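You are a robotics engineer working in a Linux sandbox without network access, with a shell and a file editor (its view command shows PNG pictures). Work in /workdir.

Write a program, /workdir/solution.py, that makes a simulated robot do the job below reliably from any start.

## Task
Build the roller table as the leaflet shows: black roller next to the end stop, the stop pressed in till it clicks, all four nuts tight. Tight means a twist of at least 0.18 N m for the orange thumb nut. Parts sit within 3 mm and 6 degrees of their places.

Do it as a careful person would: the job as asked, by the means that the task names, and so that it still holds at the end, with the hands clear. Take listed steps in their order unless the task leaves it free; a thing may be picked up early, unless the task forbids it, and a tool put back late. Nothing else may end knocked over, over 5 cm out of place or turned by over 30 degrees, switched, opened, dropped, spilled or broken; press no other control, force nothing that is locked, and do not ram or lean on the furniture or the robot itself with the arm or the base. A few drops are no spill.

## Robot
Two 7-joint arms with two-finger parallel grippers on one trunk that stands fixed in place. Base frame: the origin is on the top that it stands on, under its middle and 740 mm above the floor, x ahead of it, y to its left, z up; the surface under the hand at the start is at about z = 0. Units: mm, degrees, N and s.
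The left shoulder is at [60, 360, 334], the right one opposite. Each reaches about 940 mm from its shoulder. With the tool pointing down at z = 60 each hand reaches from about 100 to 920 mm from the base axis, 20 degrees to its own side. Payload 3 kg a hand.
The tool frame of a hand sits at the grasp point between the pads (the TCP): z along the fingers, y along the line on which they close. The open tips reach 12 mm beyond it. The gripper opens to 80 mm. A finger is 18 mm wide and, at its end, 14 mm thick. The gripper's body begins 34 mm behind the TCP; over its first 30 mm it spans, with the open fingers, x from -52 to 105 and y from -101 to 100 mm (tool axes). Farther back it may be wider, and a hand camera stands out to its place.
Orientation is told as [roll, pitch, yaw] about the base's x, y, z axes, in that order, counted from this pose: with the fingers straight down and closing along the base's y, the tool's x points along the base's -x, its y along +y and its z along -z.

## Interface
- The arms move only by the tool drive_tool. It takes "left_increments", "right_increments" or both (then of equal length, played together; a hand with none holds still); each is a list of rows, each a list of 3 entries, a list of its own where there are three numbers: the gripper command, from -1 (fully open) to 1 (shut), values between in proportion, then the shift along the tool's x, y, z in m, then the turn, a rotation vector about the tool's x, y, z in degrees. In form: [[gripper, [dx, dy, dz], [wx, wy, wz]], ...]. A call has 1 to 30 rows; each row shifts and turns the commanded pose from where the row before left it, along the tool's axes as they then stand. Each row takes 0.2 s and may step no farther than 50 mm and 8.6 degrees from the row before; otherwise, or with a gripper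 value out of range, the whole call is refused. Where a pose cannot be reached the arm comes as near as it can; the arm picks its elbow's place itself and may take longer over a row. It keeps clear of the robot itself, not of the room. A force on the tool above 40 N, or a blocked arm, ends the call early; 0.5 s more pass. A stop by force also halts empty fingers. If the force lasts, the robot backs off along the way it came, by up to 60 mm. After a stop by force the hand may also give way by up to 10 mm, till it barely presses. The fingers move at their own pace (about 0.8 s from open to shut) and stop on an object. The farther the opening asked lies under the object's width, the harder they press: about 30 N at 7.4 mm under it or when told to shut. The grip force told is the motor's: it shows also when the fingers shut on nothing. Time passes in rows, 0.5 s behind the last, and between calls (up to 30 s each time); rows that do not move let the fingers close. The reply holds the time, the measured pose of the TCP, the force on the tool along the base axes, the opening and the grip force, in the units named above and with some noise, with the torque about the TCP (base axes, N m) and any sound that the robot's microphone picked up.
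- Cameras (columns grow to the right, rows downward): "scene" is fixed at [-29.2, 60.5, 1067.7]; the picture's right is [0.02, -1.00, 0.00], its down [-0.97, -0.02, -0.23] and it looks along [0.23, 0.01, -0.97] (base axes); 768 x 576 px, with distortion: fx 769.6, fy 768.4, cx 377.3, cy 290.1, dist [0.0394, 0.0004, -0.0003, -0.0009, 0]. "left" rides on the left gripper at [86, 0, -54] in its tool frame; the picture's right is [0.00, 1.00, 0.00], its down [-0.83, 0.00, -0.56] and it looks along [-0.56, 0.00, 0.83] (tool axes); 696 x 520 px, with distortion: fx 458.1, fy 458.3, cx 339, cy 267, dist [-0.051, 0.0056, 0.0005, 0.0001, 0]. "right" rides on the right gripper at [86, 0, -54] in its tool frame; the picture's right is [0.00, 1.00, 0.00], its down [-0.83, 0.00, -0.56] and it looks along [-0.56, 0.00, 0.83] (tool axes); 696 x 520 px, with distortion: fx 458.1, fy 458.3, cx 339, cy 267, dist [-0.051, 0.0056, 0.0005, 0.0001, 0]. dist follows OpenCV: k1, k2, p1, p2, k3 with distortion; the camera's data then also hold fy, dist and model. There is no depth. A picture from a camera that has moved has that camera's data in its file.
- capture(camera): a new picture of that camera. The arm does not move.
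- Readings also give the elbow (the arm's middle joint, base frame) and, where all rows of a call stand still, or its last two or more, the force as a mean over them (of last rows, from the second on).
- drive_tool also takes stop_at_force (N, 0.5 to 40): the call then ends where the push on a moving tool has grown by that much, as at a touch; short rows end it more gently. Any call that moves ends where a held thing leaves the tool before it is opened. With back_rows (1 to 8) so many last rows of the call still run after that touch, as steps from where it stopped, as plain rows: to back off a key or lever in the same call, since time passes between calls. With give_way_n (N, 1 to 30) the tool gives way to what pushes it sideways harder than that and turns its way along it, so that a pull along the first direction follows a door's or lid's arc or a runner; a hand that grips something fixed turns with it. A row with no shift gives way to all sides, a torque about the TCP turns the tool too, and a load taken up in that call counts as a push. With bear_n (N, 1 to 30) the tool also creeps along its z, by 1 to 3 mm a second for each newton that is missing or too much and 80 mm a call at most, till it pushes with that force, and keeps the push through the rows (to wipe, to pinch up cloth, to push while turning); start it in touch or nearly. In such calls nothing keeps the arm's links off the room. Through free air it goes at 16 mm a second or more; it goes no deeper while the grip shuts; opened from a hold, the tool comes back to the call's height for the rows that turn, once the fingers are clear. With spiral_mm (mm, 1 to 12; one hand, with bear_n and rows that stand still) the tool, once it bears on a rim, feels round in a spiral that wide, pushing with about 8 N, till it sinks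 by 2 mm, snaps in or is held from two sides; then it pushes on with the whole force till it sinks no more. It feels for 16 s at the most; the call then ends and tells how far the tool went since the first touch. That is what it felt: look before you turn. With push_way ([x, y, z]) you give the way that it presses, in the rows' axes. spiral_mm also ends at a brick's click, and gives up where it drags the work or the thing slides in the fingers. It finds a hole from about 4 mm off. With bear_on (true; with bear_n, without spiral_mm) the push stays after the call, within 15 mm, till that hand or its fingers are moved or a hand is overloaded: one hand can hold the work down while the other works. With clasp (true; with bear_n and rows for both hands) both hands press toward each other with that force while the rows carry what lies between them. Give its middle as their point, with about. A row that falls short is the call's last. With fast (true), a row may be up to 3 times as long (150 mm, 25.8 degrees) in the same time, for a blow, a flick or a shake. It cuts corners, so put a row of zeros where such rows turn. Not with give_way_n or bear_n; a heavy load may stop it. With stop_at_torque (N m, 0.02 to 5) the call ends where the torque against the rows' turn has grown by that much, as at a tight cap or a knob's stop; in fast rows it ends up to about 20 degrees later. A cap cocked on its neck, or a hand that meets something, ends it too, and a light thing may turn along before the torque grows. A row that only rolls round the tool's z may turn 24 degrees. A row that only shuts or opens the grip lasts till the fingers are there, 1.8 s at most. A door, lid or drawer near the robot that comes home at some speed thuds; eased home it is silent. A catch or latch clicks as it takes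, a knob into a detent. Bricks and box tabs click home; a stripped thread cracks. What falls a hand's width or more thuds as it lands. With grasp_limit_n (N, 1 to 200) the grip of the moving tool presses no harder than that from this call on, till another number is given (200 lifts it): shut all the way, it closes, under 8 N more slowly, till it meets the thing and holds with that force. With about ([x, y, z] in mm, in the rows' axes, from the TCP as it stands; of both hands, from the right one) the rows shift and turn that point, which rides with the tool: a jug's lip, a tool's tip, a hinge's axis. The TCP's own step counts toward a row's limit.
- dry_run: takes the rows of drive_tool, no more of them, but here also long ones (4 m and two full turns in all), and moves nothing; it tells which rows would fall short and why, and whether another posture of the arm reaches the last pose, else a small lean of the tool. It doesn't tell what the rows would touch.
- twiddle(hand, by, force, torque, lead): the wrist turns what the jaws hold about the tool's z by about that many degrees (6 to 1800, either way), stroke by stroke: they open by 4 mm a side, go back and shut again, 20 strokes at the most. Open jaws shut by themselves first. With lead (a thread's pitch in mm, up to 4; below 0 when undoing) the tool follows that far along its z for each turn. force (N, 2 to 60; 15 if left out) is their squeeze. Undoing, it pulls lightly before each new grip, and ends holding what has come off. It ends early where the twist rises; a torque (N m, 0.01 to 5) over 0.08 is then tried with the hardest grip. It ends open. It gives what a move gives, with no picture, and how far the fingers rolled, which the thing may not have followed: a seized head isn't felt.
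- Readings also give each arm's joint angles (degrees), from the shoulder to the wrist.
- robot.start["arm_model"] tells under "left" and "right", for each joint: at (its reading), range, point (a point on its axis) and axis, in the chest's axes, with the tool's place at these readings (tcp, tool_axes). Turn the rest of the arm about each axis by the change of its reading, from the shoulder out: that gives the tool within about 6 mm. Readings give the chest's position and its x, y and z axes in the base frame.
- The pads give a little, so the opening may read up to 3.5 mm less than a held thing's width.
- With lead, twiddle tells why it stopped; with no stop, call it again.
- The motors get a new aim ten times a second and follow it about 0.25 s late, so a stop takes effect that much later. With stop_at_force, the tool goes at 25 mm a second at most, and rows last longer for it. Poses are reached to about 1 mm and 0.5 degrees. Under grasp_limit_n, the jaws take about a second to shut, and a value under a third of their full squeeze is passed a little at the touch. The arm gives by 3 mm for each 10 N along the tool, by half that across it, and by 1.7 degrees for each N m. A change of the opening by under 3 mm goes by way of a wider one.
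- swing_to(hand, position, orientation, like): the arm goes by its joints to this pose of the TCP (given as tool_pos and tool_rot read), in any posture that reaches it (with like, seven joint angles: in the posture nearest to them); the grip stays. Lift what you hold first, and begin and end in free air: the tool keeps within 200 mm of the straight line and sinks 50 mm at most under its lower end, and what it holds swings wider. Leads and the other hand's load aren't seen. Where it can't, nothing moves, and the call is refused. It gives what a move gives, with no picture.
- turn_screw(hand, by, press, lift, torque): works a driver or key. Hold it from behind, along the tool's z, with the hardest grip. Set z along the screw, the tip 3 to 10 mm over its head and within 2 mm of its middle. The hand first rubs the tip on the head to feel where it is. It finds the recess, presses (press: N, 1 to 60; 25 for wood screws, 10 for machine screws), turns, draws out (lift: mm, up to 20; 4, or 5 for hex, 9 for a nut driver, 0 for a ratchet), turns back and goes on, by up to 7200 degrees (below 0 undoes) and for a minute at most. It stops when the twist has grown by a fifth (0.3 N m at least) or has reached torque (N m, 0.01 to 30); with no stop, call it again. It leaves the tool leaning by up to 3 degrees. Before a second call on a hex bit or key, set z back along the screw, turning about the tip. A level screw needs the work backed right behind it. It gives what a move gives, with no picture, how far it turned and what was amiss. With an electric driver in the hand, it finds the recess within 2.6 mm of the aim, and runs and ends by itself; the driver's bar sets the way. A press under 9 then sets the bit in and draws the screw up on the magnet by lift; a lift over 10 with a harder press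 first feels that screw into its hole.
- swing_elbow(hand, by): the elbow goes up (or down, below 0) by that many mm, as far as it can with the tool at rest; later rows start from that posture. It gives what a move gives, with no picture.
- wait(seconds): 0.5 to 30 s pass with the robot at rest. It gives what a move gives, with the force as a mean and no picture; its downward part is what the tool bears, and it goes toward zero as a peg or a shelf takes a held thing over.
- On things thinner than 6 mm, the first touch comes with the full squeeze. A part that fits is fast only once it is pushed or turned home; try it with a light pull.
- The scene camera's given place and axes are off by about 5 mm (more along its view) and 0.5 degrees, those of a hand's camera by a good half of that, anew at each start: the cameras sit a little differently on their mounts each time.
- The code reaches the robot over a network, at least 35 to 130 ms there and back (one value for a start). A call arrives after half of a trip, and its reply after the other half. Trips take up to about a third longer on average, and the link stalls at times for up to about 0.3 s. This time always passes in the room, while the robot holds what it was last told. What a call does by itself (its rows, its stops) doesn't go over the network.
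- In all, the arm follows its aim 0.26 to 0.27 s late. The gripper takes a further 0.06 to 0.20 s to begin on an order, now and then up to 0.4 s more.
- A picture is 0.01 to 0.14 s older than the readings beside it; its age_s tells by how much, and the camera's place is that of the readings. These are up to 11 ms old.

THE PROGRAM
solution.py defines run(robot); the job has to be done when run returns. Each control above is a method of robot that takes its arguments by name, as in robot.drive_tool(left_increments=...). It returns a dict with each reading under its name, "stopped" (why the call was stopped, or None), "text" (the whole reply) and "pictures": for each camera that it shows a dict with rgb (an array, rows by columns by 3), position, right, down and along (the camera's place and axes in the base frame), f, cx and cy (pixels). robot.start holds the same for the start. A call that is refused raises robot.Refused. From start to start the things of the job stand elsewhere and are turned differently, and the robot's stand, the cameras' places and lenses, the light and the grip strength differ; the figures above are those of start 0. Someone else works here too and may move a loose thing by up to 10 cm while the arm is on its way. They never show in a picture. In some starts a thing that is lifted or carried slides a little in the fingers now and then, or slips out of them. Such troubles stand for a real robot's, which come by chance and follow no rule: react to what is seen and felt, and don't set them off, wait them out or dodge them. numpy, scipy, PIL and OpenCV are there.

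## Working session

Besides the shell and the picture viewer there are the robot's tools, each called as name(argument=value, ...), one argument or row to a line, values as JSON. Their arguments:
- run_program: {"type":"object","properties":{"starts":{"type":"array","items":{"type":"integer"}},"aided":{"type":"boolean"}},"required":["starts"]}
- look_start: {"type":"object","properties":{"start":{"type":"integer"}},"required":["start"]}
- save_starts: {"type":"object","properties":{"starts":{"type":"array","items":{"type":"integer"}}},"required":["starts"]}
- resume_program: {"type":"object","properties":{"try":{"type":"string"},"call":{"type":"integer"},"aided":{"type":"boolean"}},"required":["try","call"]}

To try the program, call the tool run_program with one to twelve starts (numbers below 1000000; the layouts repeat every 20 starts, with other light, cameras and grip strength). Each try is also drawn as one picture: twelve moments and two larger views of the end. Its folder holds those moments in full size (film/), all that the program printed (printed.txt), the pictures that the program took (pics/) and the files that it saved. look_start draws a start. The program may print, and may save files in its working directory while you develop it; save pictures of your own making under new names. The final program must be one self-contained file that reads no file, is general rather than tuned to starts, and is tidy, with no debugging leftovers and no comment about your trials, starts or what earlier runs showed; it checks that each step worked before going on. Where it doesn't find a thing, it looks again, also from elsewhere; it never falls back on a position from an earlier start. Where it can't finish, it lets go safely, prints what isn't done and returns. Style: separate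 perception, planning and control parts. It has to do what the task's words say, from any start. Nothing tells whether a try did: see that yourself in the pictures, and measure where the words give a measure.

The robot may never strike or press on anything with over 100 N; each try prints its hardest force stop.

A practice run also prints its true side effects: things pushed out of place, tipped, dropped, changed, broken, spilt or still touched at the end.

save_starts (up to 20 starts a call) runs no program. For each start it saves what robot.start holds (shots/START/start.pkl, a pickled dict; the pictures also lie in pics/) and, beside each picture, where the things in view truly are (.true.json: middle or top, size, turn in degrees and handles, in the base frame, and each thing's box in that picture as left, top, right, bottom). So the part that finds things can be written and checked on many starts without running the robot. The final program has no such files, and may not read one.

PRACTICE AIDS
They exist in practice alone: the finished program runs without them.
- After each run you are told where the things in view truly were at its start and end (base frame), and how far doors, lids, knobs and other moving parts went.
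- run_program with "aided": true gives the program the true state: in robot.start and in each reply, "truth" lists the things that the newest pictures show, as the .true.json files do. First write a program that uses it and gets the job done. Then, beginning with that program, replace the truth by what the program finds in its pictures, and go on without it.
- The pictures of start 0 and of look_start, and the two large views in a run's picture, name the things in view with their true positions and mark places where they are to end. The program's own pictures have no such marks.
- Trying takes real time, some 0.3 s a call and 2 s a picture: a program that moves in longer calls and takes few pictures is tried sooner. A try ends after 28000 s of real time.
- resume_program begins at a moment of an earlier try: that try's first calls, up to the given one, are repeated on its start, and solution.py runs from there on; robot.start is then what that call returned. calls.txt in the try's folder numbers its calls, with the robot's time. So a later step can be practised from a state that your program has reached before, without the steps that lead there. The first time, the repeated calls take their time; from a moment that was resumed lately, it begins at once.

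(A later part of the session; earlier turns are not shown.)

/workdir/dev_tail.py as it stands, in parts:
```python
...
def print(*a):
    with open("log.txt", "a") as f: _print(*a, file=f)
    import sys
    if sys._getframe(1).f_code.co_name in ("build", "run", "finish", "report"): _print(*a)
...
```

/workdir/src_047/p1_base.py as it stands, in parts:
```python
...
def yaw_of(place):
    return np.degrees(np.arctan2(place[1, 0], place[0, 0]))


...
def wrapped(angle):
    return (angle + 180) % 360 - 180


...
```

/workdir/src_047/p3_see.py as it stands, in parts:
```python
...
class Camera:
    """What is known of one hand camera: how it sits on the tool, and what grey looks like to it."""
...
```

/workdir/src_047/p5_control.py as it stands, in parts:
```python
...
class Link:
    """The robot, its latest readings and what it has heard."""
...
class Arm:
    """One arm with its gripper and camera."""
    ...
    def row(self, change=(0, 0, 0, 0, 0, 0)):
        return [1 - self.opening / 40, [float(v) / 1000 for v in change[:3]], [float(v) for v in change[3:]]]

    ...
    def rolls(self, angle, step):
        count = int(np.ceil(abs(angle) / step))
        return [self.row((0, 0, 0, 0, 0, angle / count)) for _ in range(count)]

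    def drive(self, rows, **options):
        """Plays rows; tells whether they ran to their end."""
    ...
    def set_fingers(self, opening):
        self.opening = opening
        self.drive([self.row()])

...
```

View /workdir/runs/047_start104/film.png

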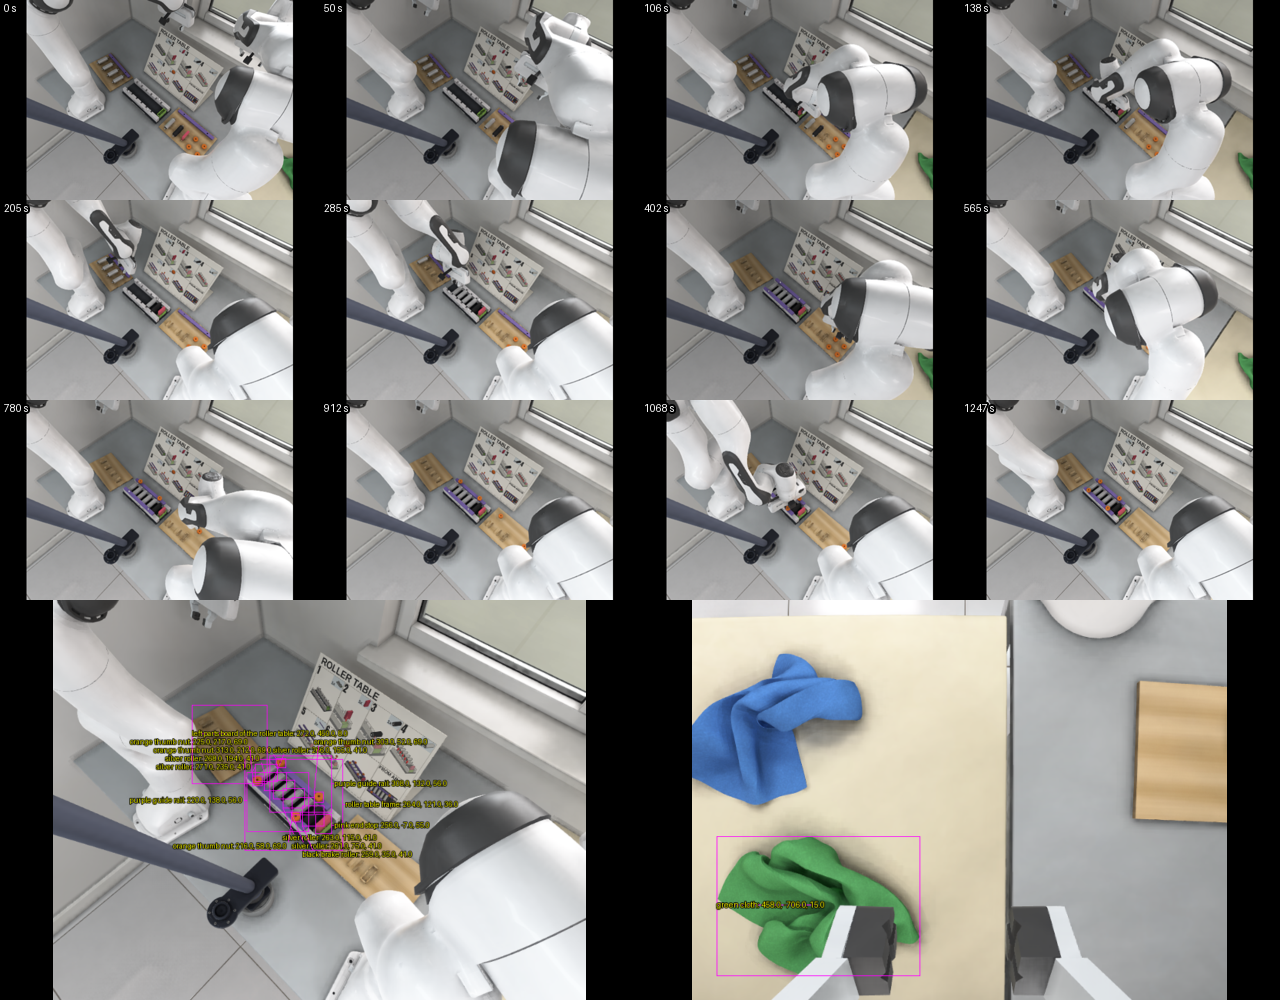

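```bash
cd /workdir && python - <<'E'
import re
def show(run,k):
    L=open(f'runs/{run}/log.txt').read().split('\n')
    idx=[i for i,l in enumerate(L) if l.startswith('== tighten')]+[len(L)]
    seg=L[idx[k]:idx[k+1]]
    j=max(i for i,l in enumerate(seg) if 'stop_at_torque' in l)
    print(run,k)
    for l in seg[j:j+24]:
        m=re.match(r'#(\d+) \S+ (\w+) ([lr]\d+) (.*?)(\[.*?\]) (\[.*?\]) F (\[.*?\]) T (\S+) gap (\S+) q (\[.*?\])(.*)',l)
        if m: print('  ',*m.group(3,5,6,7,8,9,10),m.group(11)[:60])
show('047_start104',2); show('047_start101',1)
E
grep -h -o "heard:[^]]*" runs/047_start*/log.txt | sort | uniq -c | sort -rn | head
```

```text
047_start104 2
   l29 [216.5, 56.6, 75.9] [0.0, 0.2, -43.2] [1.8, -1.7, 0.0] -0.02 24.7 [24.0, 166.0, 25.0]  row 15 (left): the torque grew by the amount asked 
   l2 [216.6, 56.6, 75.9] [0.0, 0.2, -46.2] [0.1, -0.4, 0.8] 0.11 24.7 [24.0, 166.0, 22.0]   
   l2 [216.4, 56.7, 75.9] [0.0, 0.2, -49.3] [1.3, -2.5, -3.0] 0.01 24.7 [24.0, 166.0, 19.0]   
   l2 [216.3, 56.8, 75.9] [0.0, 0.2, -52.4] [-6.6, 1.5, 7.9] 0.18 24.7 [24.0, 166.0, 16.0]   
   l2 [216.2, 56.9, 75.9] [0.0, 0.2, -55.1] [-3.4, 2.6, 5.3] 0.09 24.7 [25.0, 166.0, 13.0]   
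   l2 [216.0, 57.0, 75.9] [0.0, 0.2, -58.1] [-0.1, 0.6, -0.5] -0.08 24.8 [25.0, 166.0, 10.0]   
   l2 [216.1, 57.0, 75.8] [0.0, 0.2, -61.0] [2.9, -2.9, -1.4] 0.0 24.8 [26.0, 166.0, 8.0]   
   l2 [215.9, 57.1, 75.8] [0.0, 0.2, -64.1] [-0.1, -3.9, -0.5] 0.13 24.8 [26.0, 166.0, 4.0]   
   l2 [215.9, 57.1, 75.7] [0.0, 0.2, -66.9] [-3.6, 2.3, 3.2] 0.32 24.8 [26.0, 166.0, 2.0]   
   l2 [216.0, 56.9, 75.7] [0.0, 0.2, -70.0] [-4.3, 5.2, 8.1] 0.13 24.8 [26.0, 166.0, -1.0]   
   l2 [216.0, 56.6, 75.6] [0.1, 0.3, -73.1] [-5.7, 4.4, 6.5] 0.3 24.9 [27.0, 166.0, -4.0]   
   l2 [216.2, 56.2, 75.5] [0.0, 0.4, -76.2] [-1.5, 0.4, -0.7] 0.29 24.9 [27.0, 166.0, -7.0]   
   l2 [216.3, 55.7, 75.6] [0.0, 0.3, -79.2] [-5.7, -0.8, 0.7] 0.01 24.8 [27.0, 166.0, -9.0]   
   l2 [216.3, 55.2, 75.7] [0.0, 0.0, -82.0] [-4.7, -4.0, 2.4] 0.24 25.0 [28.0, 166.0, -12.0]   
   l2 [216.2, 55.3, 75.6] [0.0, 0.2, -85.2] [-1.7, -5.6, -0.9] -0.04 24.8 [28.0, 166.0, -15.0]   
   l2 [216.0, 55.2, 75.7] [0.0, -0.2, -88.4] [-4.5, -6.3, -0.8] -0.01 24.7 [29.0, 166.0, -18.0]   
   l2 [215.9, 55.6, 75.6] [0.0, 0.0, -91.6] [-6.0, -3.3, -0.4] -0.1 24.1 [29.0, 166.0, -22.0]   
   l2 [216.1, 55.6, 75.6] [0.1, -0.2, -94.5] [-5.3, 0.3, 2.3] -0.02 23.9 [29.0, 166.0, -24.0]   
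   l2 [215.9, 56.0, 75.7] [0.1, -0.1, -97.3] [-7.0, -0.4, 7.7] 0.26 23.5 [30.0, 166.0, -27.0]   
   l2 [215.8, 56.1, 75.7] [0.0, -0.1, -99.8] [-2.0, -3.8, -1.1] 0.24 23.5 [30.0, 166.0, -30.0]   
   l2 [215.5, 56.3, 75.7] [0.0, -0.2, -102.8] [-3.2, -4.5, -2.2] 0.31 23.5 [31.0, 166.0, -33.0]   
   l1 [216.6, 56.7, 75.8] [0.0, -0.2, -103.4] [0.2, -0.2, 0.0] -0.01 32.3 [31.0, 166.0, -34.0]   
   l8 [217.0, 55.7, 117.7] [0.0, -0.2, -103.4] [-0.3, 0.2, -1.1] -0.01 32.3 [34.0, 166.0, -50.0]   
047_start101 1
   r29 [328.3, 228.4, 75.6] [0.2, -0.1, -160.0] [-0.2, -2.3, 0.7] -0.06 23.7 [37.0, 102.0, -112.0]  row 12 (right): the torque grew by the amount asked 
   r2 [328.3, 228.5, 75.6] [0.1, -0.1, -162.9] [-0.5, -0.6, 0.3] 0.06 23.7 [36.0, 103.0, -110.0]   
   r2 [328.3, 228.5, 75.6] [0.2, -0.1, -165.8] [0.8, -2.6, 1.4] -0.01 23.7 [36.0, 103.0, -107.0]   
   r2 [328.4, 228.5, 75.6] [0.1, -0.2, -168.9] [-0.6, 0.9, 0.0] 0.09 23.7 [35.0, 103.0, -104.0]   
   r2 [328.4, 228.5, 75.6] [0.1, -0.2, -171.5] [-0.2, -1.5, 1.2] 0.15 23.7 [35.0, 103.0, -102.0]   
   r2 [328.4, 228.5, 75.6] [0.1, -0.2, -174.5] [0.5, -0.7, 0.4] 0.18 23.7 [34.0, 103.0, -99.0]   
   r2 [328.4, 228.5, 75.6] [0.0, -0.2, -177.4] [0.6, -1.8, 0.7] 0.19 23.7 [34.0, 103.0, -96.0]   
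   r2 [328.4, 228.5, 75.6] [0.0, -0.3, 179.4] [-1.0, -2.4, 1.6] 0.3 23.7 [34.0, 103.0, -94.0]   
   r2 [328.4, 228.5, 75.6] [0.0, -0.3, 176.7] [-0.8, 0.7, -0.4] 0.24 23.7 [33.0, 103.0, -91.0]   
   r2 [328.5, 228.5, 75.5] [0.0, -0.4, 173.8] [-3.3, 0.3, 0.5] 0.24 23.7 [33.0, 103.0, -89.0]   
   r2 [328.7, 228.4, 75.6] [0.4, -0.1, 170.4] [-1.0, -5.6, 2.2] 0.27 24.1 [32.0, 103.0, -86.0]   
   r2 [329.1, 228.3, 75.5] [0.4, -0.1, 167.7] [1.0, -3.6, 1.9] 0.27 24.4 [31.0, 103.0, -83.0]   
   r2 [328.6, 228.3, 75.5] [0.4, -0.2, 164.5] [-1.1, -3.1, 0.2] 0.28 25.0 [31.0, 103.0, -80.0]   
   r2 [328.6, 228.3, 75.5] [0.1, 0.2, 161.4] [0.0, -0.2, 0.2] 0.25 25.0 [30.0, 103.0, -77.0]   
   r2 [328.3, 228.4, 75.5] [0.0, 0.1, 158.6] [0.6, 0.2, -0.9] 0.23 25.0 [30.0, 103.0, -75.0]   
   r2 [328.4, 228.4, 75.5] [0.0, 0.1, 155.6] [0.1, -0.9, 1.4] 0.26 25.2 [29.0, 103.0, -72.0]   
   r2 [327.8, 228.7, 75.3] [0.0, 0.1, 152.5] [3.6, 3.3, 0.2] 0.12 25.3 [29.0, 103.0, -69.0]   
   r2 [327.3, 229.1, 75.3] [0.0, 0.1, 149.6] [1.7, 1.8, -0.1] 0.17 25.7 [28.0, 103.0, -66.0]   
   r2 [327.5, 229.0, 75.4] [0.0, 0.0, 146.3] [-1.2, -1.6, 1.2] 0.13 25.5 [28.0, 103.0, -64.0]   
   r2 [328.1, 228.7, 75.4] [0.1, -0.1, 143.3] [-2.5, -0.9, 0.5] 0.09 25.4 [27.0, 104.0, -61.0]   
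   r2 [328.3, 228.5, 75.4] [0.0, -0.1, 140.2] [0.0, 0.7, -0.4] 0.01 24.9 [27.0, 104.0, -58.0]   
   r1 [328.3, 228.5, 75.3] [0.0, -0.1, 140.1] [0.4, 0.1, -0.3] -0.02 33.0 [27.0, 104.0, -58.0]   
   r7 [328.3, 228.9, 117.4] [0.0, -0.1, 140.1] [0.1, -0.5, 0.0] 0.0 33.0 [29.0, 104.0, -60.0]   
     12 heard: snap'
      1 heard: thud'
```

```bash
cd /workdir && cat exp_head.py; cat mkdev.sh; grep -n "gap 32.3 q \[31.0, 166.0, -34.0\]" runs/047_start104/log.txt | cut -c1-120; tail -5 runs/047_start104/calls.txt | cut -c1-160; grep -c . runs/047_start104/calls.txt
```

```text
def mk(robot):
    link = Link(robot); a = Arm.__new__(Arm); a.link, a.side, a.camera = link, 'right', Camera(); a.load = None; a.aim = a.tool; a.opening = 0
    return a
def say(a, t): print(t, a.tool[:3, 3].round(1), a.reading('ft_force'), round(a.gap, 1))
#!/bin/bash
cat src/p*.py dev_tail.py $1 > solution.py; python -m pyflakes solution.py 2>/dev/null | head; python -c "import solution"
687:#509 1055.8 drive l1  [216.6, 56.7, 75.8] [0.0, -0.2, -103.4] F [0.2, -0.2, 0.0] T -0.01 gap 32.3 q [31.0, 166.0, -3
601 1238.5 s drive_tool
602 1239.8 s drive_tool
603 1244.2 s drive_tool
604 1246.1 s swing_to
605 1247.1 s drive_tool
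605
```

```bash
cd /workdir && cat > exp.py <<'E'

def run(robot):
    link = Link(robot); a = Arm.__new__(Arm); a.link, a.side, a.camera = link, 'left', Camera(); a.load = None; a.aim = a.tool; a.opening = 0
    a.set_fingers(0); y0 = yaw_of(a.tool); _print('gap', a.gap)
    for sign, n in ((-1, 20), (1, 20)):
        out = []
        for _ in range(n):
            a.drive(a.rolls(3 * sign, 1.5)); t1 = a.twist
            a.drive([a.row()] * 3)
            out.append('%.0f:%.0f/%.0f(%.1f)' % (wrapped(y0 - yaw_of(a.tool)), 100 * t1, 100 * a.twist, a.gap))
        _print(' '.join(out))
E
./mkdev.sh exp.py
```

```text
(no output)
```

resume_program(
  try="047_start104",
  call=509,
)

```text
start 104: the program ran to its end; ended at 1144 s after 81 calls; force stops 0; side effects: outfeed nut1 is still touched; picture: runs/048_start104/film.png
truly, at the start (base frame, mm): roller table frame middle [265.0, 123.0, 36.0], turned -93.0 degrees; silver roller middle [288.0, 544.0, 21.0], turned -100.0 degrees; silver roller middle [278.0, 481.0, 21.0], turned -100.0 degrees; silver roller middle [267.0, 418.0, 21.0], turned -100.0 degrees; silver roller middle [256.0, 355.0, 21.0], turned -100.0 degrees; silver roller middle [246.0, -76.0, 21.0], turned -92.0 degrees; black brake roller middle [244.0, -136.0, 21.0], turned -92.0 degrees; purple guide rail middle [337.0, 438.0, 14.0], turned -100.0 degrees; purple guide rail middle [341.0, -180.0, 14.0], turned -92.0 degrees; orange thumb nut middle [216.0, -230.0, 16.0], turned -92.0 degrees; orange thumb nut middle [214.0, -285.0, 16.0], turned -92.0 degrees; orange thumb nut middle [272.0, -232.0, 16.0], turned -92.0 degrees; orange thumb nut middle [270.0, -287.0, 16.0], turned -92.0 degrees; pink end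 stop middle [245.0, -182.0, 33.0], turned -92.0 degrees; leaflet middle [505.0, 78.0, 133.0], turned -92.0 degrees
truly, at the end (base frame, mm): roller table frame middle [265.0, 121.0, 36.0], turned -94.0 degrees; silver roller middle [269.0, 195.0, 41.0], turned -93.0 degrees; black brake roller middle [260.0, 36.0, 41.0], turned -93.0 degrees; purple guide rail middle [310.0, 132.0, 56.0], turned -94.0 degrees; purple guide rail middle [221.0, 138.0, 56.0], turned -94.0 degrees; orange thumb nut middle [217.0, 58.0, 69.0], turned -35.0 degrees; orange thumb nut middle [270.0, -287.0, 16.0], turned -92.0 degrees; pink end stop middle [257.0, -6.0, 55.0], turned -94.0 degrees; right parts board of the roller table middle [276.0, -177.0, 8.0], turned -92.0 degrees; leaflet middle [505.0, 78.0, 133.0], turned -92.0 degrees; green cloth middle [458.0, -706.0, 15.0]; left parts board of the roller table middle [272.0, 450.0, 8.0], turned -100.0 degrees; blue cloth middle [241.0, -758.0, 18.0]
gap 23.7
-3:-14/12(23.7) -6:13/-20(23.7) -9:-30/-4(23.7) -12:-2/-12(23.7) -15:-10/16(23.7) -18:-20/18(23.7) -21:-16/-16(23.5) -24:14/-3(23.5) -27:-7/1(23.5) -30:-7/9(23.5) -33:3/-5(23.3) -36:-4/-2(23.3) -39:-4/9(23.3) -42:0/-6(23.3) -45:-5/1(23.3) -48:1/2(23.7) -51:-1/-5(23.7) -54:-6/3(23.7) -57:-1/-1(23.7) -60:4/-1(23.7)
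-57:-2/3(23.7) -54:5/1(23.6) -51:4/-5(23.6) -48:1/-1(23.6) -45:2/-2(23.5) -42:-4/2(23.7) -39:-1/-1(23.7) -36:7/6(23.7) -33:8/8(23.7) -30:5/8(23.7) -27:9/10(23.7) -24:-3/10(23.7) -21:4/19(23.7) -18:18/22(23.6) -15:21/-8(23.3) -12:27/17(23.2) -9:21/-5(23.6) -6:34/-1(23.3) -3:13/-5(23.9) -0:30/21(23.9)
```

```bash
cd /workdir && cat src/p*.py > solution.py && cp solution.py final_candidate.py && wc -l solution.py && awk 'length>120' solution.py | wc -l && python -c "import solution" && grep -n -i -E "open\(|pickle|truth|debug|start [0-9]|trial|TODO|imwrite|np\.save|np\.load|time\.sleep" solution.py; grep -n "print(" solution.py; python - <<'E'
import ast,re
src=open('/workdir/solution.py').read(); t=ast.parse(src)
names=set()
for n in ast.walk(t):
    if isinstance(n,(ast.FunctionDef,ast.ClassDef)): names.add(n.name)
    elif isinstance(n,(ast.Import,ast.ImportFrom)):
        for a in n.names: names.add(a.asname or a.name)
for n in t.body:
    if isinstance(n,ast.Assign):
        for x in ast.walk(n.targets[0]):
            if isinstance(x,ast.Name): names.add(x.id)
print('unused:',[n for n in names if len(re.findall(r'\b'+re.escape(n)+r'\b',src))<2])
E
```

```text
2006 solution.py
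0
1984:                print(f"{seat.shape.name}: {mishap}")
1995:            print(f"Could not draw back: {mishap}")
2003:        print(f"Giving up: {mishap}")
2006:    print("Not done: " + ", ".join(undone) if undone else "The roller table is built.")
unused: []
```

run_program(
  starts=[109,110,111,112,113,114,115,116,117,118,119,120],
)

```text
start 109: the program ran to its end; ended at 1026 s after 515 calls; force stops 0; side effects: none; picture: runs/049_start109/film.png
truly, at the start (base frame, mm): roller table frame middle [272.0, 133.0, 36.0], turned -79.0 degrees; silver roller middle [300.0, 553.0, 21.0], turned -93.0 degrees; silver roller middle [297.0, 489.0, 21.0], turned -93.0 degrees; silver roller middle [294.0, 425.0, 21.0], turned -93.0 degrees; silver roller middle [291.0, 361.0, 21.0], turned -93.0 degrees; silver roller middle [230.0, -76.0, 21.0], turned -90.0 degrees; black brake roller middle [230.0, -136.0, 21.0], turned -90.0 degrees; purple guide rail middle [361.0, 454.0, 14.0], turned -93.0 degrees; purple guide rail middle [329.0, -176.0, 14.0], turned -90.0 degrees; orange thumb nut middle [205.0, -231.0, 16.0], turned -90.0 degrees; orange thumb nut middle [205.0, -286.0, 16.0], turned -90.0 degrees; orange thumb nut middle [261.0, -231.0, 16.0], turned -90.0 degrees; orange thumb nut middle [261.0, -286.0, 16.0], turned -90.0 degrees; pink end stop middle [233.0, -182.0, 33.0], turned -90.0 degrees; leaflet middle [508.0, 17.0, 133.0], turned -98.0 degrees; second window handle middle [779.0, -393.0, 607.0], turned to 0.0 degrees (shut 0.0, open 90.0)
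truly, at the end (base frame, mm): roller table frame middle [270.0, 130.0, 36.0], turned -79.0 degrees; silver roller middle [249.0, 242.0, 41.0], turned -79.0 degrees; silver roller middle [257.0, 203.0, 41.0], turned -79.0 degrees; silver roller middle [265.0, 164.0, 41.0], turned -79.0 degrees; silver roller middle [272.0, 125.0, 41.0], turned -79.0 degrees; silver roller middle [279.0, 85.0, 41.0], turned -79.0 degrees; black brake roller middle [287.0, 46.0, 41.0], turned -79.0 degrees; purple guide rail middle [311.0, 152.0, 56.0], turned -79.0 degrees; purple guide rail middle [225.0, 135.0, 56.0], turned -79.0 degrees; orange thumb nut middle [295.0, 231.0, 69.0], turned -49.0 degrees; orange thumb nut middle [209.0, 214.0, 69.0], turned -8.0 degrees; orange thumb nut middle [326.0, 74.0, 69.0], turned -56.0 degrees; orange thumb nut middle [240.0, 57.0, 69.0], turned -33.0 degrees; pink end stop middle [295.0, 5.0, 55.0], turned -79.0 degrees; left parts board of the roller table middle [295.0, 456.0, 8.0], turned -93.0 degrees; green cloth middle [458.0, -706.0, 15.0]
truly, parts that move: second window handle turns from 0 (shut) to 90 (open) degrees: 0 at the start, 0 to 0 on the way, 0 at the end
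The roller table is built.

start 110: the program ran to its end; ended at 1082 s after 554 calls; force stops 0; side effects: none; picture: runs/049_start110/film.png
truly, at the start (base frame, mm): roller table frame middle [258.0, 140.0, 36.0], turned -93.0 degrees; silver roller middle [273.0, 545.0, 21.0], turned -96.0 degrees; silver roller middle [266.0, 482.0, 21.0], turned -96.0 degrees; silver roller middle [259.0, 418.0, 21.0], turned -96.0 degrees; silver roller middle [252.0, 355.0, 21.0], turned -96.0 degrees; silver roller middle [230.0, -76.0, 21.0], turned -90.0 degrees; black brake roller middle [230.0, -136.0, 21.0], turned -90.0 degrees; purple guide rail middle [328.0, 443.0, 14.0], turned -96.0 degrees; purple guide rail middle [329.0, -176.0, 14.0], turned -90.0 degrees; orange thumb nut middle [205.0, -231.0, 16.0], turned -90.0 degrees; orange thumb nut middle [205.0, -286.0, 16.0], turned -90.0 degrees; orange thumb nut middle [261.0, -231.0, 16.0], turned -90.0 degrees; orange thumb nut middle [261.0, -286.0, 16.0], turned -90.0 degrees; pink end stop middle [233.0, -182.0, 33.0], turned -90.0 degrees; leaflet middle [514.0, 212.0, 133.0], turned -86.0 degrees; second window handle middle [779.0, -393.0, 607.0], turned to 0.0 degrees (shut 0.0, open 90.0)
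truly, at the end (base frame, mm): roller table frame middle [257.0, 135.0, 36.0], turned -94.0 degrees; silver roller middle [265.0, 249.0, 41.0], turned -93.0 degrees; silver roller middle [262.0, 209.0, 41.0], turned -94.0 degrees; silver roller middle [259.0, 169.0, 41.0], turned -94.0 degrees; silver roller middle [256.0, 129.0, 41.0], turned -94.0 degrees; silver roller middle [254.0, 89.0, 41.0], turned -94.0 degrees; black brake roller middle [252.0, 49.0, 41.0], turned -94.0 degrees; purple guide rail middle [302.0, 147.0, 56.0], turned -94.0 degrees; purple guide rail middle [214.0, 151.0, 56.0], turned -94.0 degrees; orange thumb nut middle [307.0, 226.0, 69.0], turned -122.0 degrees; orange thumb nut middle [209.0, 72.0, 69.0], turned -121.0 degrees; orange thumb nut middle [297.0, 66.0, 69.0], turned -110.0 degrees; orange thumb nut middle [219.0, 231.0, 69.0], turned -142.0 degrees; pink end stop middle [249.0, 7.0, 55.0], turned -94.0 degrees; left parts board of the roller table middle [262.0, 449.0, 8.0], turned -96.0 degrees; green cloth middle [458.0, -706.0, 15.0]
truly, parts that move: second window handle turns from 0 (shut) to 90 (open) degrees: 0 at the start, 0 to 0 on the way, 0 at the end
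The roller table is built.

start 111: the program ran to its end; ended at 1053 s after 502 calls; force stops 0; side effects: none; picture: runs/049_start111/film.png
truly, at the start (base frame, mm): roller table frame middle [303.0, 131.0, 36.0], turned -98.0 degrees; silver roller middle [262.0, 555.0, 21.0], turned -85.0 degrees; silver roller middle [267.0, 491.0, 21.0], turned -85.0 degrees; silver roller middle [273.0, 427.0, 21.0], turned -85.0 degrees; silver roller middle [279.0, 364.0, 21.0], turned -85.0 degrees; silver roller middle [230.0, -76.0, 21.0], turned -90.0 degrees; black brake roller middle [230.0, -136.0, 21.0], turned -90.0 degrees; purple guide rail middle [336.0, 465.0, 14.0], turned -85.0 degrees; purple guide rail middle [329.0, -176.0, 14.0], turned -90.0 degrees; orange thumb nut middle [205.0, -231.0, 16.0], turned -90.0 degrees; orange thumb nut middle [205.0, -286.0, 16.0], turned -90.0 degrees; orange thumb nut middle [261.0, -231.0, 16.0], turned -90.0 degrees; orange thumb nut middle [261.0, -286.0, 16.0], turned -90.0 degrees; pink end stop middle [233.0, -182.0, 33.0], turned -90.0 degrees; leaflet middle [543.0, 140.0, 133.0], turned -93.0 degrees; right parts board of the roller table middle [263.0, -176.0, 8.0], turned -90.0 degrees
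truly, at the end (base frame, mm): roller table frame middle [301.0, 128.0, 36.0], turned -97.0 degrees; silver roller middle [316.0, 241.0, 41.0], turned -97.0 degrees; silver roller middle [310.0, 201.0, 41.0], turned -97.0 degrees; silver roller middle [306.0, 161.0, 41.0], turned -98.0 degrees; silver roller middle [300.0, 122.0, 41.0], turned -98.0 degrees; silver roller middle [294.0, 82.0, 41.0], turned -97.0 degrees; black brake roller middle [290.0, 42.0, 41.0], turned -97.0 degrees; purple guide rail middle [260.0, 146.0, 56.0], turned -97.0 degrees; purple guide rail middle [347.0, 136.0, 56.0], turned -97.0 degrees; orange thumb nut middle [356.0, 215.0, 69.0], turned -107.0 degrees; orange thumb nut middle [269.0, 226.0, 69.0], turned -133.0 degrees; orange thumb nut middle [336.0, 56.0, 69.0], turned -118.0 degrees; orange thumb nut middle [248.0, 68.0, 69.0], turned -118.0 degrees; pink end stop middle [284.0, 1.0, 55.0], turned -97.0 degrees; left parts board of the roller table middle [270.0, 460.0, 8.0], turned -85.0 degrees; green cloth middle [458.0, -706.0, 15.0]
The roller table is built.

start 112: the program ran to its end; ended at 1077 s after 516 calls; force stops 0; side effects: none; picture: runs/049_start112/film.png
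truly, at the start (base frame, mm): roller table frame middle [280.0, 127.0, 36.0], turned -85.0 degrees; silver roller middle [251.0, 480.0, 21.0], turned -76.0 degrees; silver roller middle [266.0, 417.0, 21.0], turned -76.0 degrees; silver roller middle [281.0, 355.0, 21.0], turned -76.0 degrees; silver roller middle [230.0, -76.0, 21.0], turned -90.0 degrees; black brake roller middle [230.0, -136.0, 21.0], turned -90.0 degrees; purple guide rail middle [322.0, 464.0, 14.0], turned -76.0 degrees; purple guide rail middle [329.0, -176.0, 14.0], turned -90.0 degrees; orange thumb nut middle [205.0, -231.0, 16.0], turned -90.0 degrees; orange thumb nut middle [205.0, -286.0, 16.0], turned -90.0 degrees; orange thumb nut middle [261.0, -231.0, 16.0], turned -90.0 degrees; orange thumb nut middle [261.0, -286.0, 16.0], turned -90.0 degrees; pink end stop middle [233.0, -182.0, 33.0], turned -90.0 degrees; leaflet middle [504.0, 232.0, 133.0], turned -93.0 degrees; second window handle middle [779.0, -394.0, 607.0], turned to 0.0 degrees (shut 0.0, open 90.0)
truly, at the end (base frame, mm): roller table frame middle [280.0, 123.0, 36.0], turned -85.0 degrees; silver roller middle [271.0, 236.0, 41.0], turned -85.0 degrees; silver roller middle [275.0, 196.0, 41.0], turned -85.0 degrees; silver roller middle [278.0, 157.0, 41.0], turned -85.0 degrees; silver roller middle [280.0, 117.0, 41.0], turned -85.0 degrees; silver roller middle [284.0, 77.0, 41.0], turned -85.0 degrees; black brake roller middle [287.0, 37.0, 41.0], turned -85.0 degrees; purple guide rail middle [236.0, 132.0, 56.0], turned -85.0 degrees; purple guide rail middle [324.0, 139.0, 56.0], turned -85.0 degrees; orange thumb nut middle [317.0, 220.0, 69.0], turned -122.0 degrees; orange thumb nut middle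 [229.0, 213.0, 69.0], turned -111.0 degrees; orange thumb nut middle [330.0, 60.0, 69.0], turned -123.0 degrees; orange thumb nut middle [242.0, 53.0, 69.0], turned -122.0 degrees; pink end stop middle [291.0, -5.0, 55.0], turned -85.0 degrees; left parts board of the roller table middle [258.0, 448.0, 8.0], turned -76.0 degrees; green cloth middle [458.0, -706.0, 15.0]
truly, parts that move: second window handle turns from 0 (shut) to 90 (open) degrees: 0 at the start, 0 to 0 on the way, 0 at the end
The roller table is built.

start 113: the program ran to its end; ended at 1030 s after 493 calls; force stops 0; side effects: none; picture: runs/049_start113/film.png
truly, at the start (base frame, mm): roller table frame middle [296.0, 140.0, 36.0], turned -87.0 degrees; silver roller middle [263.0, 540.0, 21.0], turned -90.0 degrees; silver roller middle [263.0, 476.0, 21.0], turned -90.0 degrees; silver roller middle [263.0, 412.0, 21.0], turned -90.0 degrees; silver roller middle [263.0, 348.0, 21.0], turned -90.0 degrees; silver roller middle [230.0, -76.0, 21.0], turned -90.0 degrees; black brake roller middle [230.0, -136.0, 21.0], turned -90.0 degrees; purple guide rail middle [329.0, 444.0, 14.0], turned -90.0 degrees; purple guide rail middle [329.0, -176.0, 14.0], turned -90.0 degrees; orange thumb nut middle [205.0, -231.0, 16.0], turned -90.0 degrees; orange thumb nut middle [205.0, -286.0, 16.0], turned -90.0 degrees; orange thumb nut middle [261.0, -231.0, 16.0], turned -90.0 degrees; orange thumb nut middle [261.0, -286.0, 16.0], turned -90.0 degrees; pink end stop middle [233.0, -182.0, 33.0], turned -90.0 degrees; leaflet middle [541.0, 139.0, 133.0], turned -91.0 degrees
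truly, at the end (base frame, mm): roller table frame middle [294.0, 135.0, 36.0], turned -88.0 degrees; silver roller middle [289.0, 249.0, 41.0], turned -88.0 degrees; silver roller middle [292.0, 209.0, 41.0], turned -88.0 degrees; silver roller middle [294.0, 169.0, 41.0], turned -88.0 degrees; silver roller middle [295.0, 129.0, 41.0], turned -88.0 degrees; silver roller middle [296.0, 90.0, 41.0], turned -88.0 degrees; black brake roller middle [299.0, 49.0, 41.0], turned -87.0 degrees; purple guide rail middle [338.0, 151.0, 56.0], turned -88.0 degrees; purple guide rail middle [249.0, 147.0, 56.0], turned -87.0 degrees; orange thumb nut middle [334.0, 231.0, 69.0], turned -119.0 degrees; orange thumb nut middle [246.0, 227.0, 69.0], turned -120.0 degrees; orange thumb nut middle [341.0, 71.0, 69.0], turned -116.0 degrees; orange thumb nut middle [253.0, 67.0, 69.0], turned -119.0 degrees; pink end stop middle [300.0, 7.0, 55.0], turned -88.0 degrees; left parts board of the roller table middle [263.0, 443.0, 8.0], turned -90.0 degrees; green cloth middle [458.0, -706.0, 15.0]
The roller table is built.

start 114: the program ran to its end; ended at 1120 s after 529 calls; force stops 0; side effects: none; picture: runs/049_start114/film.png
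truly, at the start (base frame, mm): roller table frame middle [278.0, 133.0, 36.0], turned -86.0 degrees; silver roller middle [259.0, 546.0, 21.0], turned -91.0 degrees; silver roller middle [258.0, 482.0, 21.0], turned -91.0 degrees; silver roller middle [257.0, 418.0, 21.0], turned -91.0 degrees; silver roller middle [257.0, 354.0, 21.0], turned -91.0 degrees; silver roller middle [230.0, -76.0, 21.0], turned -90.0 degrees; black brake roller middle [230.0, -136.0, 21.0], turned -90.0 degrees; purple guide rail middle [324.0, 449.0, 14.0], turned -91.0 degrees; purple guide rail middle [329.0, -176.0, 14.0], turned -90.0 degrees; orange thumb nut middle [205.0, -231.0, 16.0], turned -90.0 degrees; orange thumb nut middle [205.0, -286.0, 16.0], turned -90.0 degrees; orange thumb nut middle [261.0, -231.0, 16.0], turned -90.0 degrees; orange thumb nut middle [261.0, -286.0, 16.0], turned -90.0 degrees; pink end stop middle [233.0, -182.0, 33.0], turned -90.0 degrees; leaflet middle [513.0, 247.0, 133.0], turned -98.0 degrees; second window handle middle [779.0, -393.0, 607.0], turned to 0.0 degrees (shut 0.0, open 90.0)
truly, at the end (base frame, mm): roller table frame middle [278.0, 130.0, 36.0], turned -86.0 degrees; silver roller middle [270.0, 245.0, 41.0], turned -86.0 degrees; silver roller middle [276.0, 165.0, 41.0], turned -86.0 degrees; silver roller middle [278.0, 125.0, 41.0], turned -86.0 degrees; silver roller middle [274.0, 204.0, 41.0], turned -86.0 degrees; silver roller middle [281.0, 85.0, 41.0], turned -86.0 degrees; black brake roller middle [283.0, 45.0, 41.0], turned -86.0 degrees; purple guide rail middle [321.0, 147.0, 56.0], turned -86.0 degrees; purple guide rail middle [233.0, 142.0, 56.0], turned -86.0 degrees; orange thumb nut middle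 [316.0, 227.0, 69.0], turned -123.0 degrees; orange thumb nut middle [228.0, 221.0, 69.0], turned -126.0 degrees; orange thumb nut middle [326.0, 68.0, 69.0], turned -116.0 degrees; orange thumb nut middle [239.0, 62.0, 69.0], turned -116.0 degrees; pink end stop middle [287.0, 3.0, 55.0], turned -86.0 degrees; left parts board of the roller table middle [258.0, 448.0, 8.0], turned -91.0 degrees; green cloth middle [458.0, -706.0, 15.0]
truly, parts that move: second window handle turns from 0 (shut) to 90 (open) degrees: 0 at the start, 0 to 0 on the way, 0 at the end
silver roller: the silver roller slipped out of the fingers
The roller table is built.

start 115: the program ran to its end; ended at 1077 s after 549 calls; force stops 0; side effects: none; picture: runs/049_start115/film.png
truly, at the start (base frame, mm): roller table frame middle [256.0, 130.0, 36.0], turned -88.0 degrees; silver roller middle [290.0, 552.0, 21.0], turned -96.0 degrees; silver roller middle [283.0, 488.0, 21.0], turned -96.0 degrees; silver roller middle [276.0, 425.0, 21.0], turned -96.0 degrees; silver roller middle [269.0, 361.0, 21.0], turned -96.0 degrees; silver roller middle [230.0, -76.0, 21.0], turned -90.0 degrees; black brake roller middle [230.0, -136.0, 21.0], turned -90.0 degrees; purple guide rail middle [345.0, 449.0, 14.0], turned -96.0 degrees; purple guide rail middle [329.0, -176.0, 14.0], turned -90.0 degrees; orange thumb nut middle [205.0, -231.0, 16.0], turned -90.0 degrees; orange thumb nut middle [205.0, -286.0, 16.0], turned -90.0 degrees; orange thumb nut middle [261.0, -231.0, 16.0], turned -90.0 degrees; orange thumb nut middle [261.0, -286.0, 16.0], turned -90.0 degrees; pink end stop middle [233.0, -182.0, 33.0], turned -90.0 degrees; leaflet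 middle [551.0, 138.0, 133.0], turned -101.0 degrees; right parts board of the roller table middle [263.0, -176.0, 8.0], turned -90.0 degrees
truly, at the end (base frame, mm): roller table frame middle [255.0, 127.0, 36.0], turned -88.0 degrees; silver roller middle [252.0, 241.0, 41.0], turned -88.0 degrees; silver roller middle [253.0, 200.0, 41.0], turned -88.0 degrees; silver roller middle [253.0, 161.0, 41.0], turned -88.0 degrees; silver roller middle [255.0, 121.0, 41.0], turned -88.0 degrees; silver roller middle [255.0, 81.0, 41.0], turned -88.0 degrees; black brake roller middle [258.0, 41.0, 41.0], turned -88.0 degrees; purple guide rail middle [298.0, 142.0, 56.0], turned -88.0 degrees; purple guide rail middle [211.0, 140.0, 56.0], turned -88.0 degrees; orange thumb nut middle [296.0, 222.0, 69.0], turned -123.0 degrees; orange thumb nut middle [213.0, 59.0, 69.0], turned -134.0 degrees; orange thumb nut middle [301.0, 62.0, 69.0], turned -120.0 degrees; orange thumb nut middle [208.0, 219.0, 69.0], turned -126.0 degrees; pink end stop middle [258.0, -1.0, 55.0], turned -88.0 degrees; left parts board of the roller table middle [279.0, 457.0, 8.0], turned -96.0 degrees; green cloth middle [458.0, -706.0, 15.0]
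silver roller: the silver roller is no longer where it was
The roller table is built.

start 116: the program ran to its end; ended at 1053 s after 498 calls; force stops 0; side effects: none; picture: runs/049_start116/film.png
truly, at the start (base frame, mm): roller table frame middle [297.0, 128.0, 36.0], turned -97.0 degrees; silver roller middle [249.0, 546.0, 21.0], turned -87.0 degrees; silver roller middle [252.0, 482.0, 21.0], turned -87.0 degrees; silver roller middle [255.0, 418.0, 21.0], turned -87.0 degrees; silver roller middle [258.0, 354.0, 21.0], turned -87.0 degrees; silver roller middle [230.0, -76.0, 21.0], turned -90.0 degrees; black brake roller middle [230.0, -136.0, 21.0], turned -90.0 degrees; purple guide rail middle [319.0, 453.0, 14.0], turned -87.0 degrees; purple guide rail middle [329.0, -176.0, 14.0], turned -90.0 degrees; orange thumb nut middle [205.0, -231.0, 16.0], turned -90.0 degrees; orange thumb nut middle [205.0, -286.0, 16.0], turned -90.0 degrees; orange thumb nut middle [261.0, -231.0, 16.0], turned -90.0 degrees; orange thumb nut middle [261.0, -286.0, 16.0], turned -90.0 degrees; pink end stop middle [233.0, -182.0, 33.0], turned -90.0 degrees; leaflet middle [546.0, 113.0, 133.0], turned -96.0 degrees
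truly, at the end (base frame, mm): roller table frame middle [297.0, 125.0, 36.0], turned -97.0 degrees; silver roller middle [311.0, 239.0, 41.0], turned -97.0 degrees; silver roller middle [306.0, 198.0, 41.0], turned -97.0 degrees; silver roller middle [300.0, 160.0, 41.0], turned -97.0 degrees; silver roller middle [296.0, 120.0, 41.0], turned -97.0 degrees; silver roller middle [290.0, 80.0, 41.0], turned -97.0 degrees; black brake roller middle [286.0, 40.0, 41.0], turned -97.0 degrees; purple guide rail middle [255.0, 145.0, 56.0], turned -97.0 degrees; purple guide rail middle [342.0, 134.0, 56.0], turned -97.0 degrees; orange thumb nut middle [352.0, 213.0, 69.0], turned -140.0 degrees; orange thumb nut middle [265.0, 224.0, 69.0], turned -132.0 degrees; orange thumb nut middle [332.0, 55.0, 69.0], turned -130.0 degrees; orange thumb nut middle [245.0, 65.0, 69.0], turned -130.0 degrees; pink end stop middle [281.0, -2.0, 55.0], turned -97.0 degrees; left parts board of the roller table middle [254.0, 448.0, 8.0], turned -87.0 degrees; green cloth middle [458.0, -706.0, 15.0]
The roller table is built.

start 117: the program ran to its end; ended at 1068 s after 502 calls; force stops 0; side effects: none; picture: runs/049_start117/film.png
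truly, at the start (base frame, mm): roller table frame middle [273.0, 133.0, 36.0], turned -99.0 degrees; silver roller middle [276.0, 544.0, 21.0], turned -91.0 degrees; silver roller middle [276.0, 480.0, 21.0], turned -91.0 degrees; silver roller middle [275.0, 416.0, 21.0], turned -91.0 degrees; silver roller middle [274.0, 352.0, 21.0], turned -91.0 degrees; silver roller middle [230.0, -76.0, 21.0], turned -90.0 degrees; black brake roller middle [230.0, -136.0, 21.0], turned -90.0 degrees; purple guide rail middle [341.0, 447.0, 14.0], turned -91.0 degrees; purple guide rail middle [329.0, -176.0, 14.0], turned -90.0 degrees; orange thumb nut middle [205.0, -231.0, 16.0], turned -90.0 degrees; orange thumb nut middle [205.0, -286.0, 16.0], turned -90.0 degrees; orange thumb nut middle [261.0, -231.0, 16.0], turned -90.0 degrees; orange thumb nut middle [261.0, -286.0, 16.0], turned -90.0 degrees; pink end stop middle [233.0, -182.0, 33.0], turned -90.0 degrees; leaflet middle [552.0, 133.0, 133.0], turned -98.0 degrees; left parts board of the roller table middle [275.0, 448.0, 8.0], turned -91.0 degrees
truly, at the end (base frame, mm): roller table frame middle [271.0, 125.0, 36.0], turned -99.0 degrees; silver roller middle [289.0, 238.0, 41.0], turned -99.0 degrees; silver roller middle [282.0, 198.0, 41.0], turned -99.0 degrees; silver roller middle [276.0, 158.0, 41.0], turned -99.0 degrees; silver roller middle [270.0, 119.0, 41.0], turned -99.0 degrees; silver roller middle [264.0, 80.0, 41.0], turned -99.0 degrees; black brake roller middle [258.0, 40.0, 41.0], turned -99.0 degrees; purple guide rail middle [317.0, 133.0, 56.0], turned -99.0 degrees; purple guide rail middle [230.0, 145.0, 56.0], turned -99.0 degrees; orange thumb nut middle [329.0, 211.0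, 69.0], turned -124.0 degrees; orange thumb nut middle [217.0, 67.0, 69.0], turned -110.0 degrees; orange thumb nut middle [304.0, 53.0, 69.0], turned -119.0 degrees; orange thumb nut middle [242.0, 225.0, 69.0], turned -113.0 degrees; pink end stop middle [251.0, -1.0, 55.0], turned -98.0 degrees; left parts board of the roller table middle [275.0, 450.0, 8.0], turned -91.0 degrees; green cloth middle [458.0, -706.0, 15.0]
The roller table is built.

start 118: the program ran to its end; ended at 1030 s after 495 calls; force stops 0; side effects: none; picture: runs/049_start118/film.png
truly, at the start (base frame, mm): roller table frame middle [275.0, 140.0, 36.0], turned -91.0 degrees; silver roller middle [273.0, 555.0, 21.0], turned -87.0 degrees; silver roller middle [276.0, 492.0, 21.0], turned -87.0 degrees; silver roller middle [280.0, 428.0, 21.0], turned -87.0 degrees; silver roller middle [284.0, 364.0, 21.0], turned -87.0 degrees; silver roller middle [237.0, -76.0, 21.0], turned -91.0 degrees; black brake roller middle [236.0, -136.0, 21.0], turned -91.0 degrees; purple guide rail middle [344.0, 463.0, 14.0], turned -87.0 degrees; purple guide rail middle [334.0, -177.0, 14.0], turned -91.0 degrees; orange thumb nut middle [210.0, -230.0, 16.0], turned -91.0 degrees; orange thumb nut middle [209.0, -285.0, 16.0], turned -91.0 degrees; orange thumb nut middle [265.0, -231.0, 16.0], turned -91.0 degrees; orange thumb nut middle [265.0, -286.0, 16.0], turned -91.0 degrees; pink end stop middle [238.0, -182.0, 33.0], turned -91.0 degrees; leaflet middle [551.0, 85.0, 133.0], turned -103.0 degrees; left parts board of the roller table middle [278.0, 460.0, 8.0], turned -87.0 degrees
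truly, at the end (base frame, mm): roller table frame middle [273.0, 137.0, 36.0], turned -92.0 degrees; silver roller middle [277.0, 251.0, 41.0], turned -92.0 degrees; silver roller middle [275.0, 210.0, 41.0], turned -92.0 degrees; silver roller middle [274.0, 171.0, 41.0], turned -92.0 degrees; silver roller middle [273.0, 131.0, 41.0], turned -92.0 degrees; silver roller middle [272.0, 91.0, 41.0], turned -92.0 degrees; black brake roller middle [271.0, 51.0, 41.0], turned -92.0 degrees; purple guide rail middle [317.0, 149.0, 56.0], turned -92.0 degrees; purple guide rail middle [229.0, 152.0, 56.0], turned -92.0 degrees; orange thumb nut middle [320.0, 229.0, 69.0], turned -131.0 degrees; orange thumb nut middle [227.0, 72.0, 69.0], turned -125.0 degrees; orange thumb nut middle [315.0, 70.0, 69.0], turned -124.0 degrees; orange thumb nut middle [232.0, 232.0, 69.0], turned -122.0 degrees; pink end stop middle [269.0, 9.0, 55.0], turned -92.0 degrees; left parts board of the roller table middle [278.0, 459.0, 8.0], turned -87.0 degrees; green cloth middle [458.0, -706.0, 15.0]
The roller table is built.

start 119: the program ran to its end; ended at 998 s after 468 calls; force stops 0; side effects: none; picture: runs/049_start119/film.png
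truly, at the start (base frame, mm): roller table frame middle [291.0, 139.0, 36.0], turned -81.0 degrees; silver roller middle [282.0, 549.0, 21.0], turned -91.0 degrees; silver roller middle [281.0, 485.0, 21.0], turned -91.0 degrees; silver roller middle [280.0, 421.0, 21.0], turned -91.0 degrees; silver roller middle [278.0, 357.0, 21.0], turned -91.0 degrees; silver roller middle [230.0, -76.0, 21.0], turned -90.0 degrees; black brake roller middle [230.0, -136.0, 21.0], turned -90.0 degrees; purple guide rail middle [346.0, 451.0, 14.0], turned -91.0 degrees; purple guide rail middle [329.0, -176.0, 14.0], turned -90.0 degrees; orange thumb nut middle [205.0, -231.0, 16.0], turned -90.0 degrees; orange thumb nut middle [205.0, -286.0, 16.0], turned -90.0 degrees; orange thumb nut middle [261.0, -231.0, 16.0], turned -90.0 degrees; orange thumb nut middle [261.0, -286.0, 16.0], turned -90.0 degrees; pink end stop middle [233.0, -182.0, 33.0], turned -90.0 degrees; leaflet middle [515.0, 36.0, 133.0], turned -85.0 degrees; right parts board of the roller table middle [263.0, -176.0, 8.0], turned -90.0 degrees
truly, at the end (base frame, mm): roller table frame middle [292.0, 133.0, 36.0], turned -81.0 degrees; silver roller middle [275.0, 246.0, 41.0], turned -81.0 degrees; silver roller middle [281.0, 206.0, 41.0], turned -81.0 degrees; silver roller middle [287.0, 167.0, 41.0], turned -81.0 degrees; silver roller middle [293.0, 127.0, 41.0], turned -81.0 degrees; silver roller middle [299.0, 88.0, 41.0], turned -81.0 degrees; black brake roller middle [306.0, 48.0, 41.0], turned -81.0 degrees; purple guide rail middle [333.0, 153.0, 56.0], turned -81.0 degrees; purple guide rail middle [247.0, 140.0, 56.0], turned -81.0 degrees; orange thumb nut middle [321.0,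 232.0, 69.0], turned -136.0 degrees; orange thumb nut middle [234.0, 219.0, 69.0], turned -130.0 degrees; orange thumb nut middle [345.0, 74.0, 69.0], turned -16.0 degrees; orange thumb nut middle [258.0, 61.0, 69.0], turned -137.0 degrees; pink end stop middle [311.0, 6.0, 55.0], turned -81.0 degrees; left parts board of the roller table middle [280.0, 451.0, 8.0], turned -91.0 degrees; green cloth middle [458.0, -706.0, 15.0]
nut: the nut is no longer where it was
The roller table is built.

start 120: the program ran to its end; ended at 1067 s after 500 calls; force stops 0; side effects: none; picture: runs/049_start120/film.png
truly, at the start (base frame, mm): roller table frame middle [297.0, 126.0, 36.0], turned -90.0 degrees; silver roller middle [271.0, 537.0, 21.0], turned -90.0 degrees; silver roller middle [270.0, 473.0, 21.0], turned -90.0 degrees; silver roller middle [270.0, 409.0, 21.0], turned -90.0 degrees; silver roller middle [270.0, 345.0, 21.0], turned -90.0 degrees; silver roller middle [232.0, -79.0, 21.0], turned -90.0 degrees; black brake roller middle [232.0, -139.0, 21.0], turned -90.0 degrees; purple guide rail middle [336.0, 441.0, 14.0], turned -90.0 degrees; purple guide rail middle [330.0, -180.0, 14.0], turned -90.0 degrees; orange thumb nut middle [206.0, -234.0, 16.0], turned -90.0 degrees; orange thumb nut middle [206.0, -289.0, 16.0], turned -90.0 degrees; orange thumb nut middle [262.0, -234.0, 16.0], turned -90.0 degrees; orange thumb nut middle [262.0, -289.0, 16.0], turned -90.0 degrees; pink end stop middle [234.0, -185.0, 33.0], turned -90.0 degrees; leaflet middle [513.0, 252.0, 133.0], turned -93.0 degrees; second window handle middle [779.0, -394.0, 607.0], turned to 0.0 degrees (shut 0.0, open 90.0)
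truly, at the end (base frame, mm): roller table frame middle [297.0, 126.0, 36.0], turned -90.0 degrees; silver roller middle [298.0, 240.0, 41.0], turned -90.0 degrees; silver roller middle [297.0, 199.0, 41.0], turned -90.0 degrees; silver roller middle [297.0, 159.0, 41.0], turned -90.0 degrees; silver roller middle [297.0, 120.0, 41.0], turned -90.0 degrees; silver roller middle [297.0, 80.0, 41.0], turned -90.0 degrees; black brake roller middle [296.0, 40.0, 41.0], turned -90.0 degrees; purple guide rail middle [342.0, 139.0, 56.0], turned -90.0 degrees; purple guide rail middle [254.0, 141.0, 56.0], turned -90.0 degrees; orange thumb nut middle [342.0, 219.0, 69.0], turned -118.0 degrees; orange thumb nut middle [254.0, 220.0, 69.0], turned -128.0 degrees; orange thumb nut middle [340.0, 59.0, 69.0], turned -121.0 degrees; orange thumb nut middle [252.0, 60.0, 69.0], turned -124.0 degrees; pink end stop middle [296.0, -2.0, 55.0], turned -90.0 degrees; left parts board of the roller table middle [270.0, 441.0, 8.0], turned -90.0 degrees; green cloth middle [458.0, -706.0, 15.0]
truly, parts that move: second window handle turns from 0 (shut) to 90 (open) degrees: 0 at the start, 0 to 0 on the way, 0 at the end
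rail: the rail is no longer where it was
The roller table is built.
```

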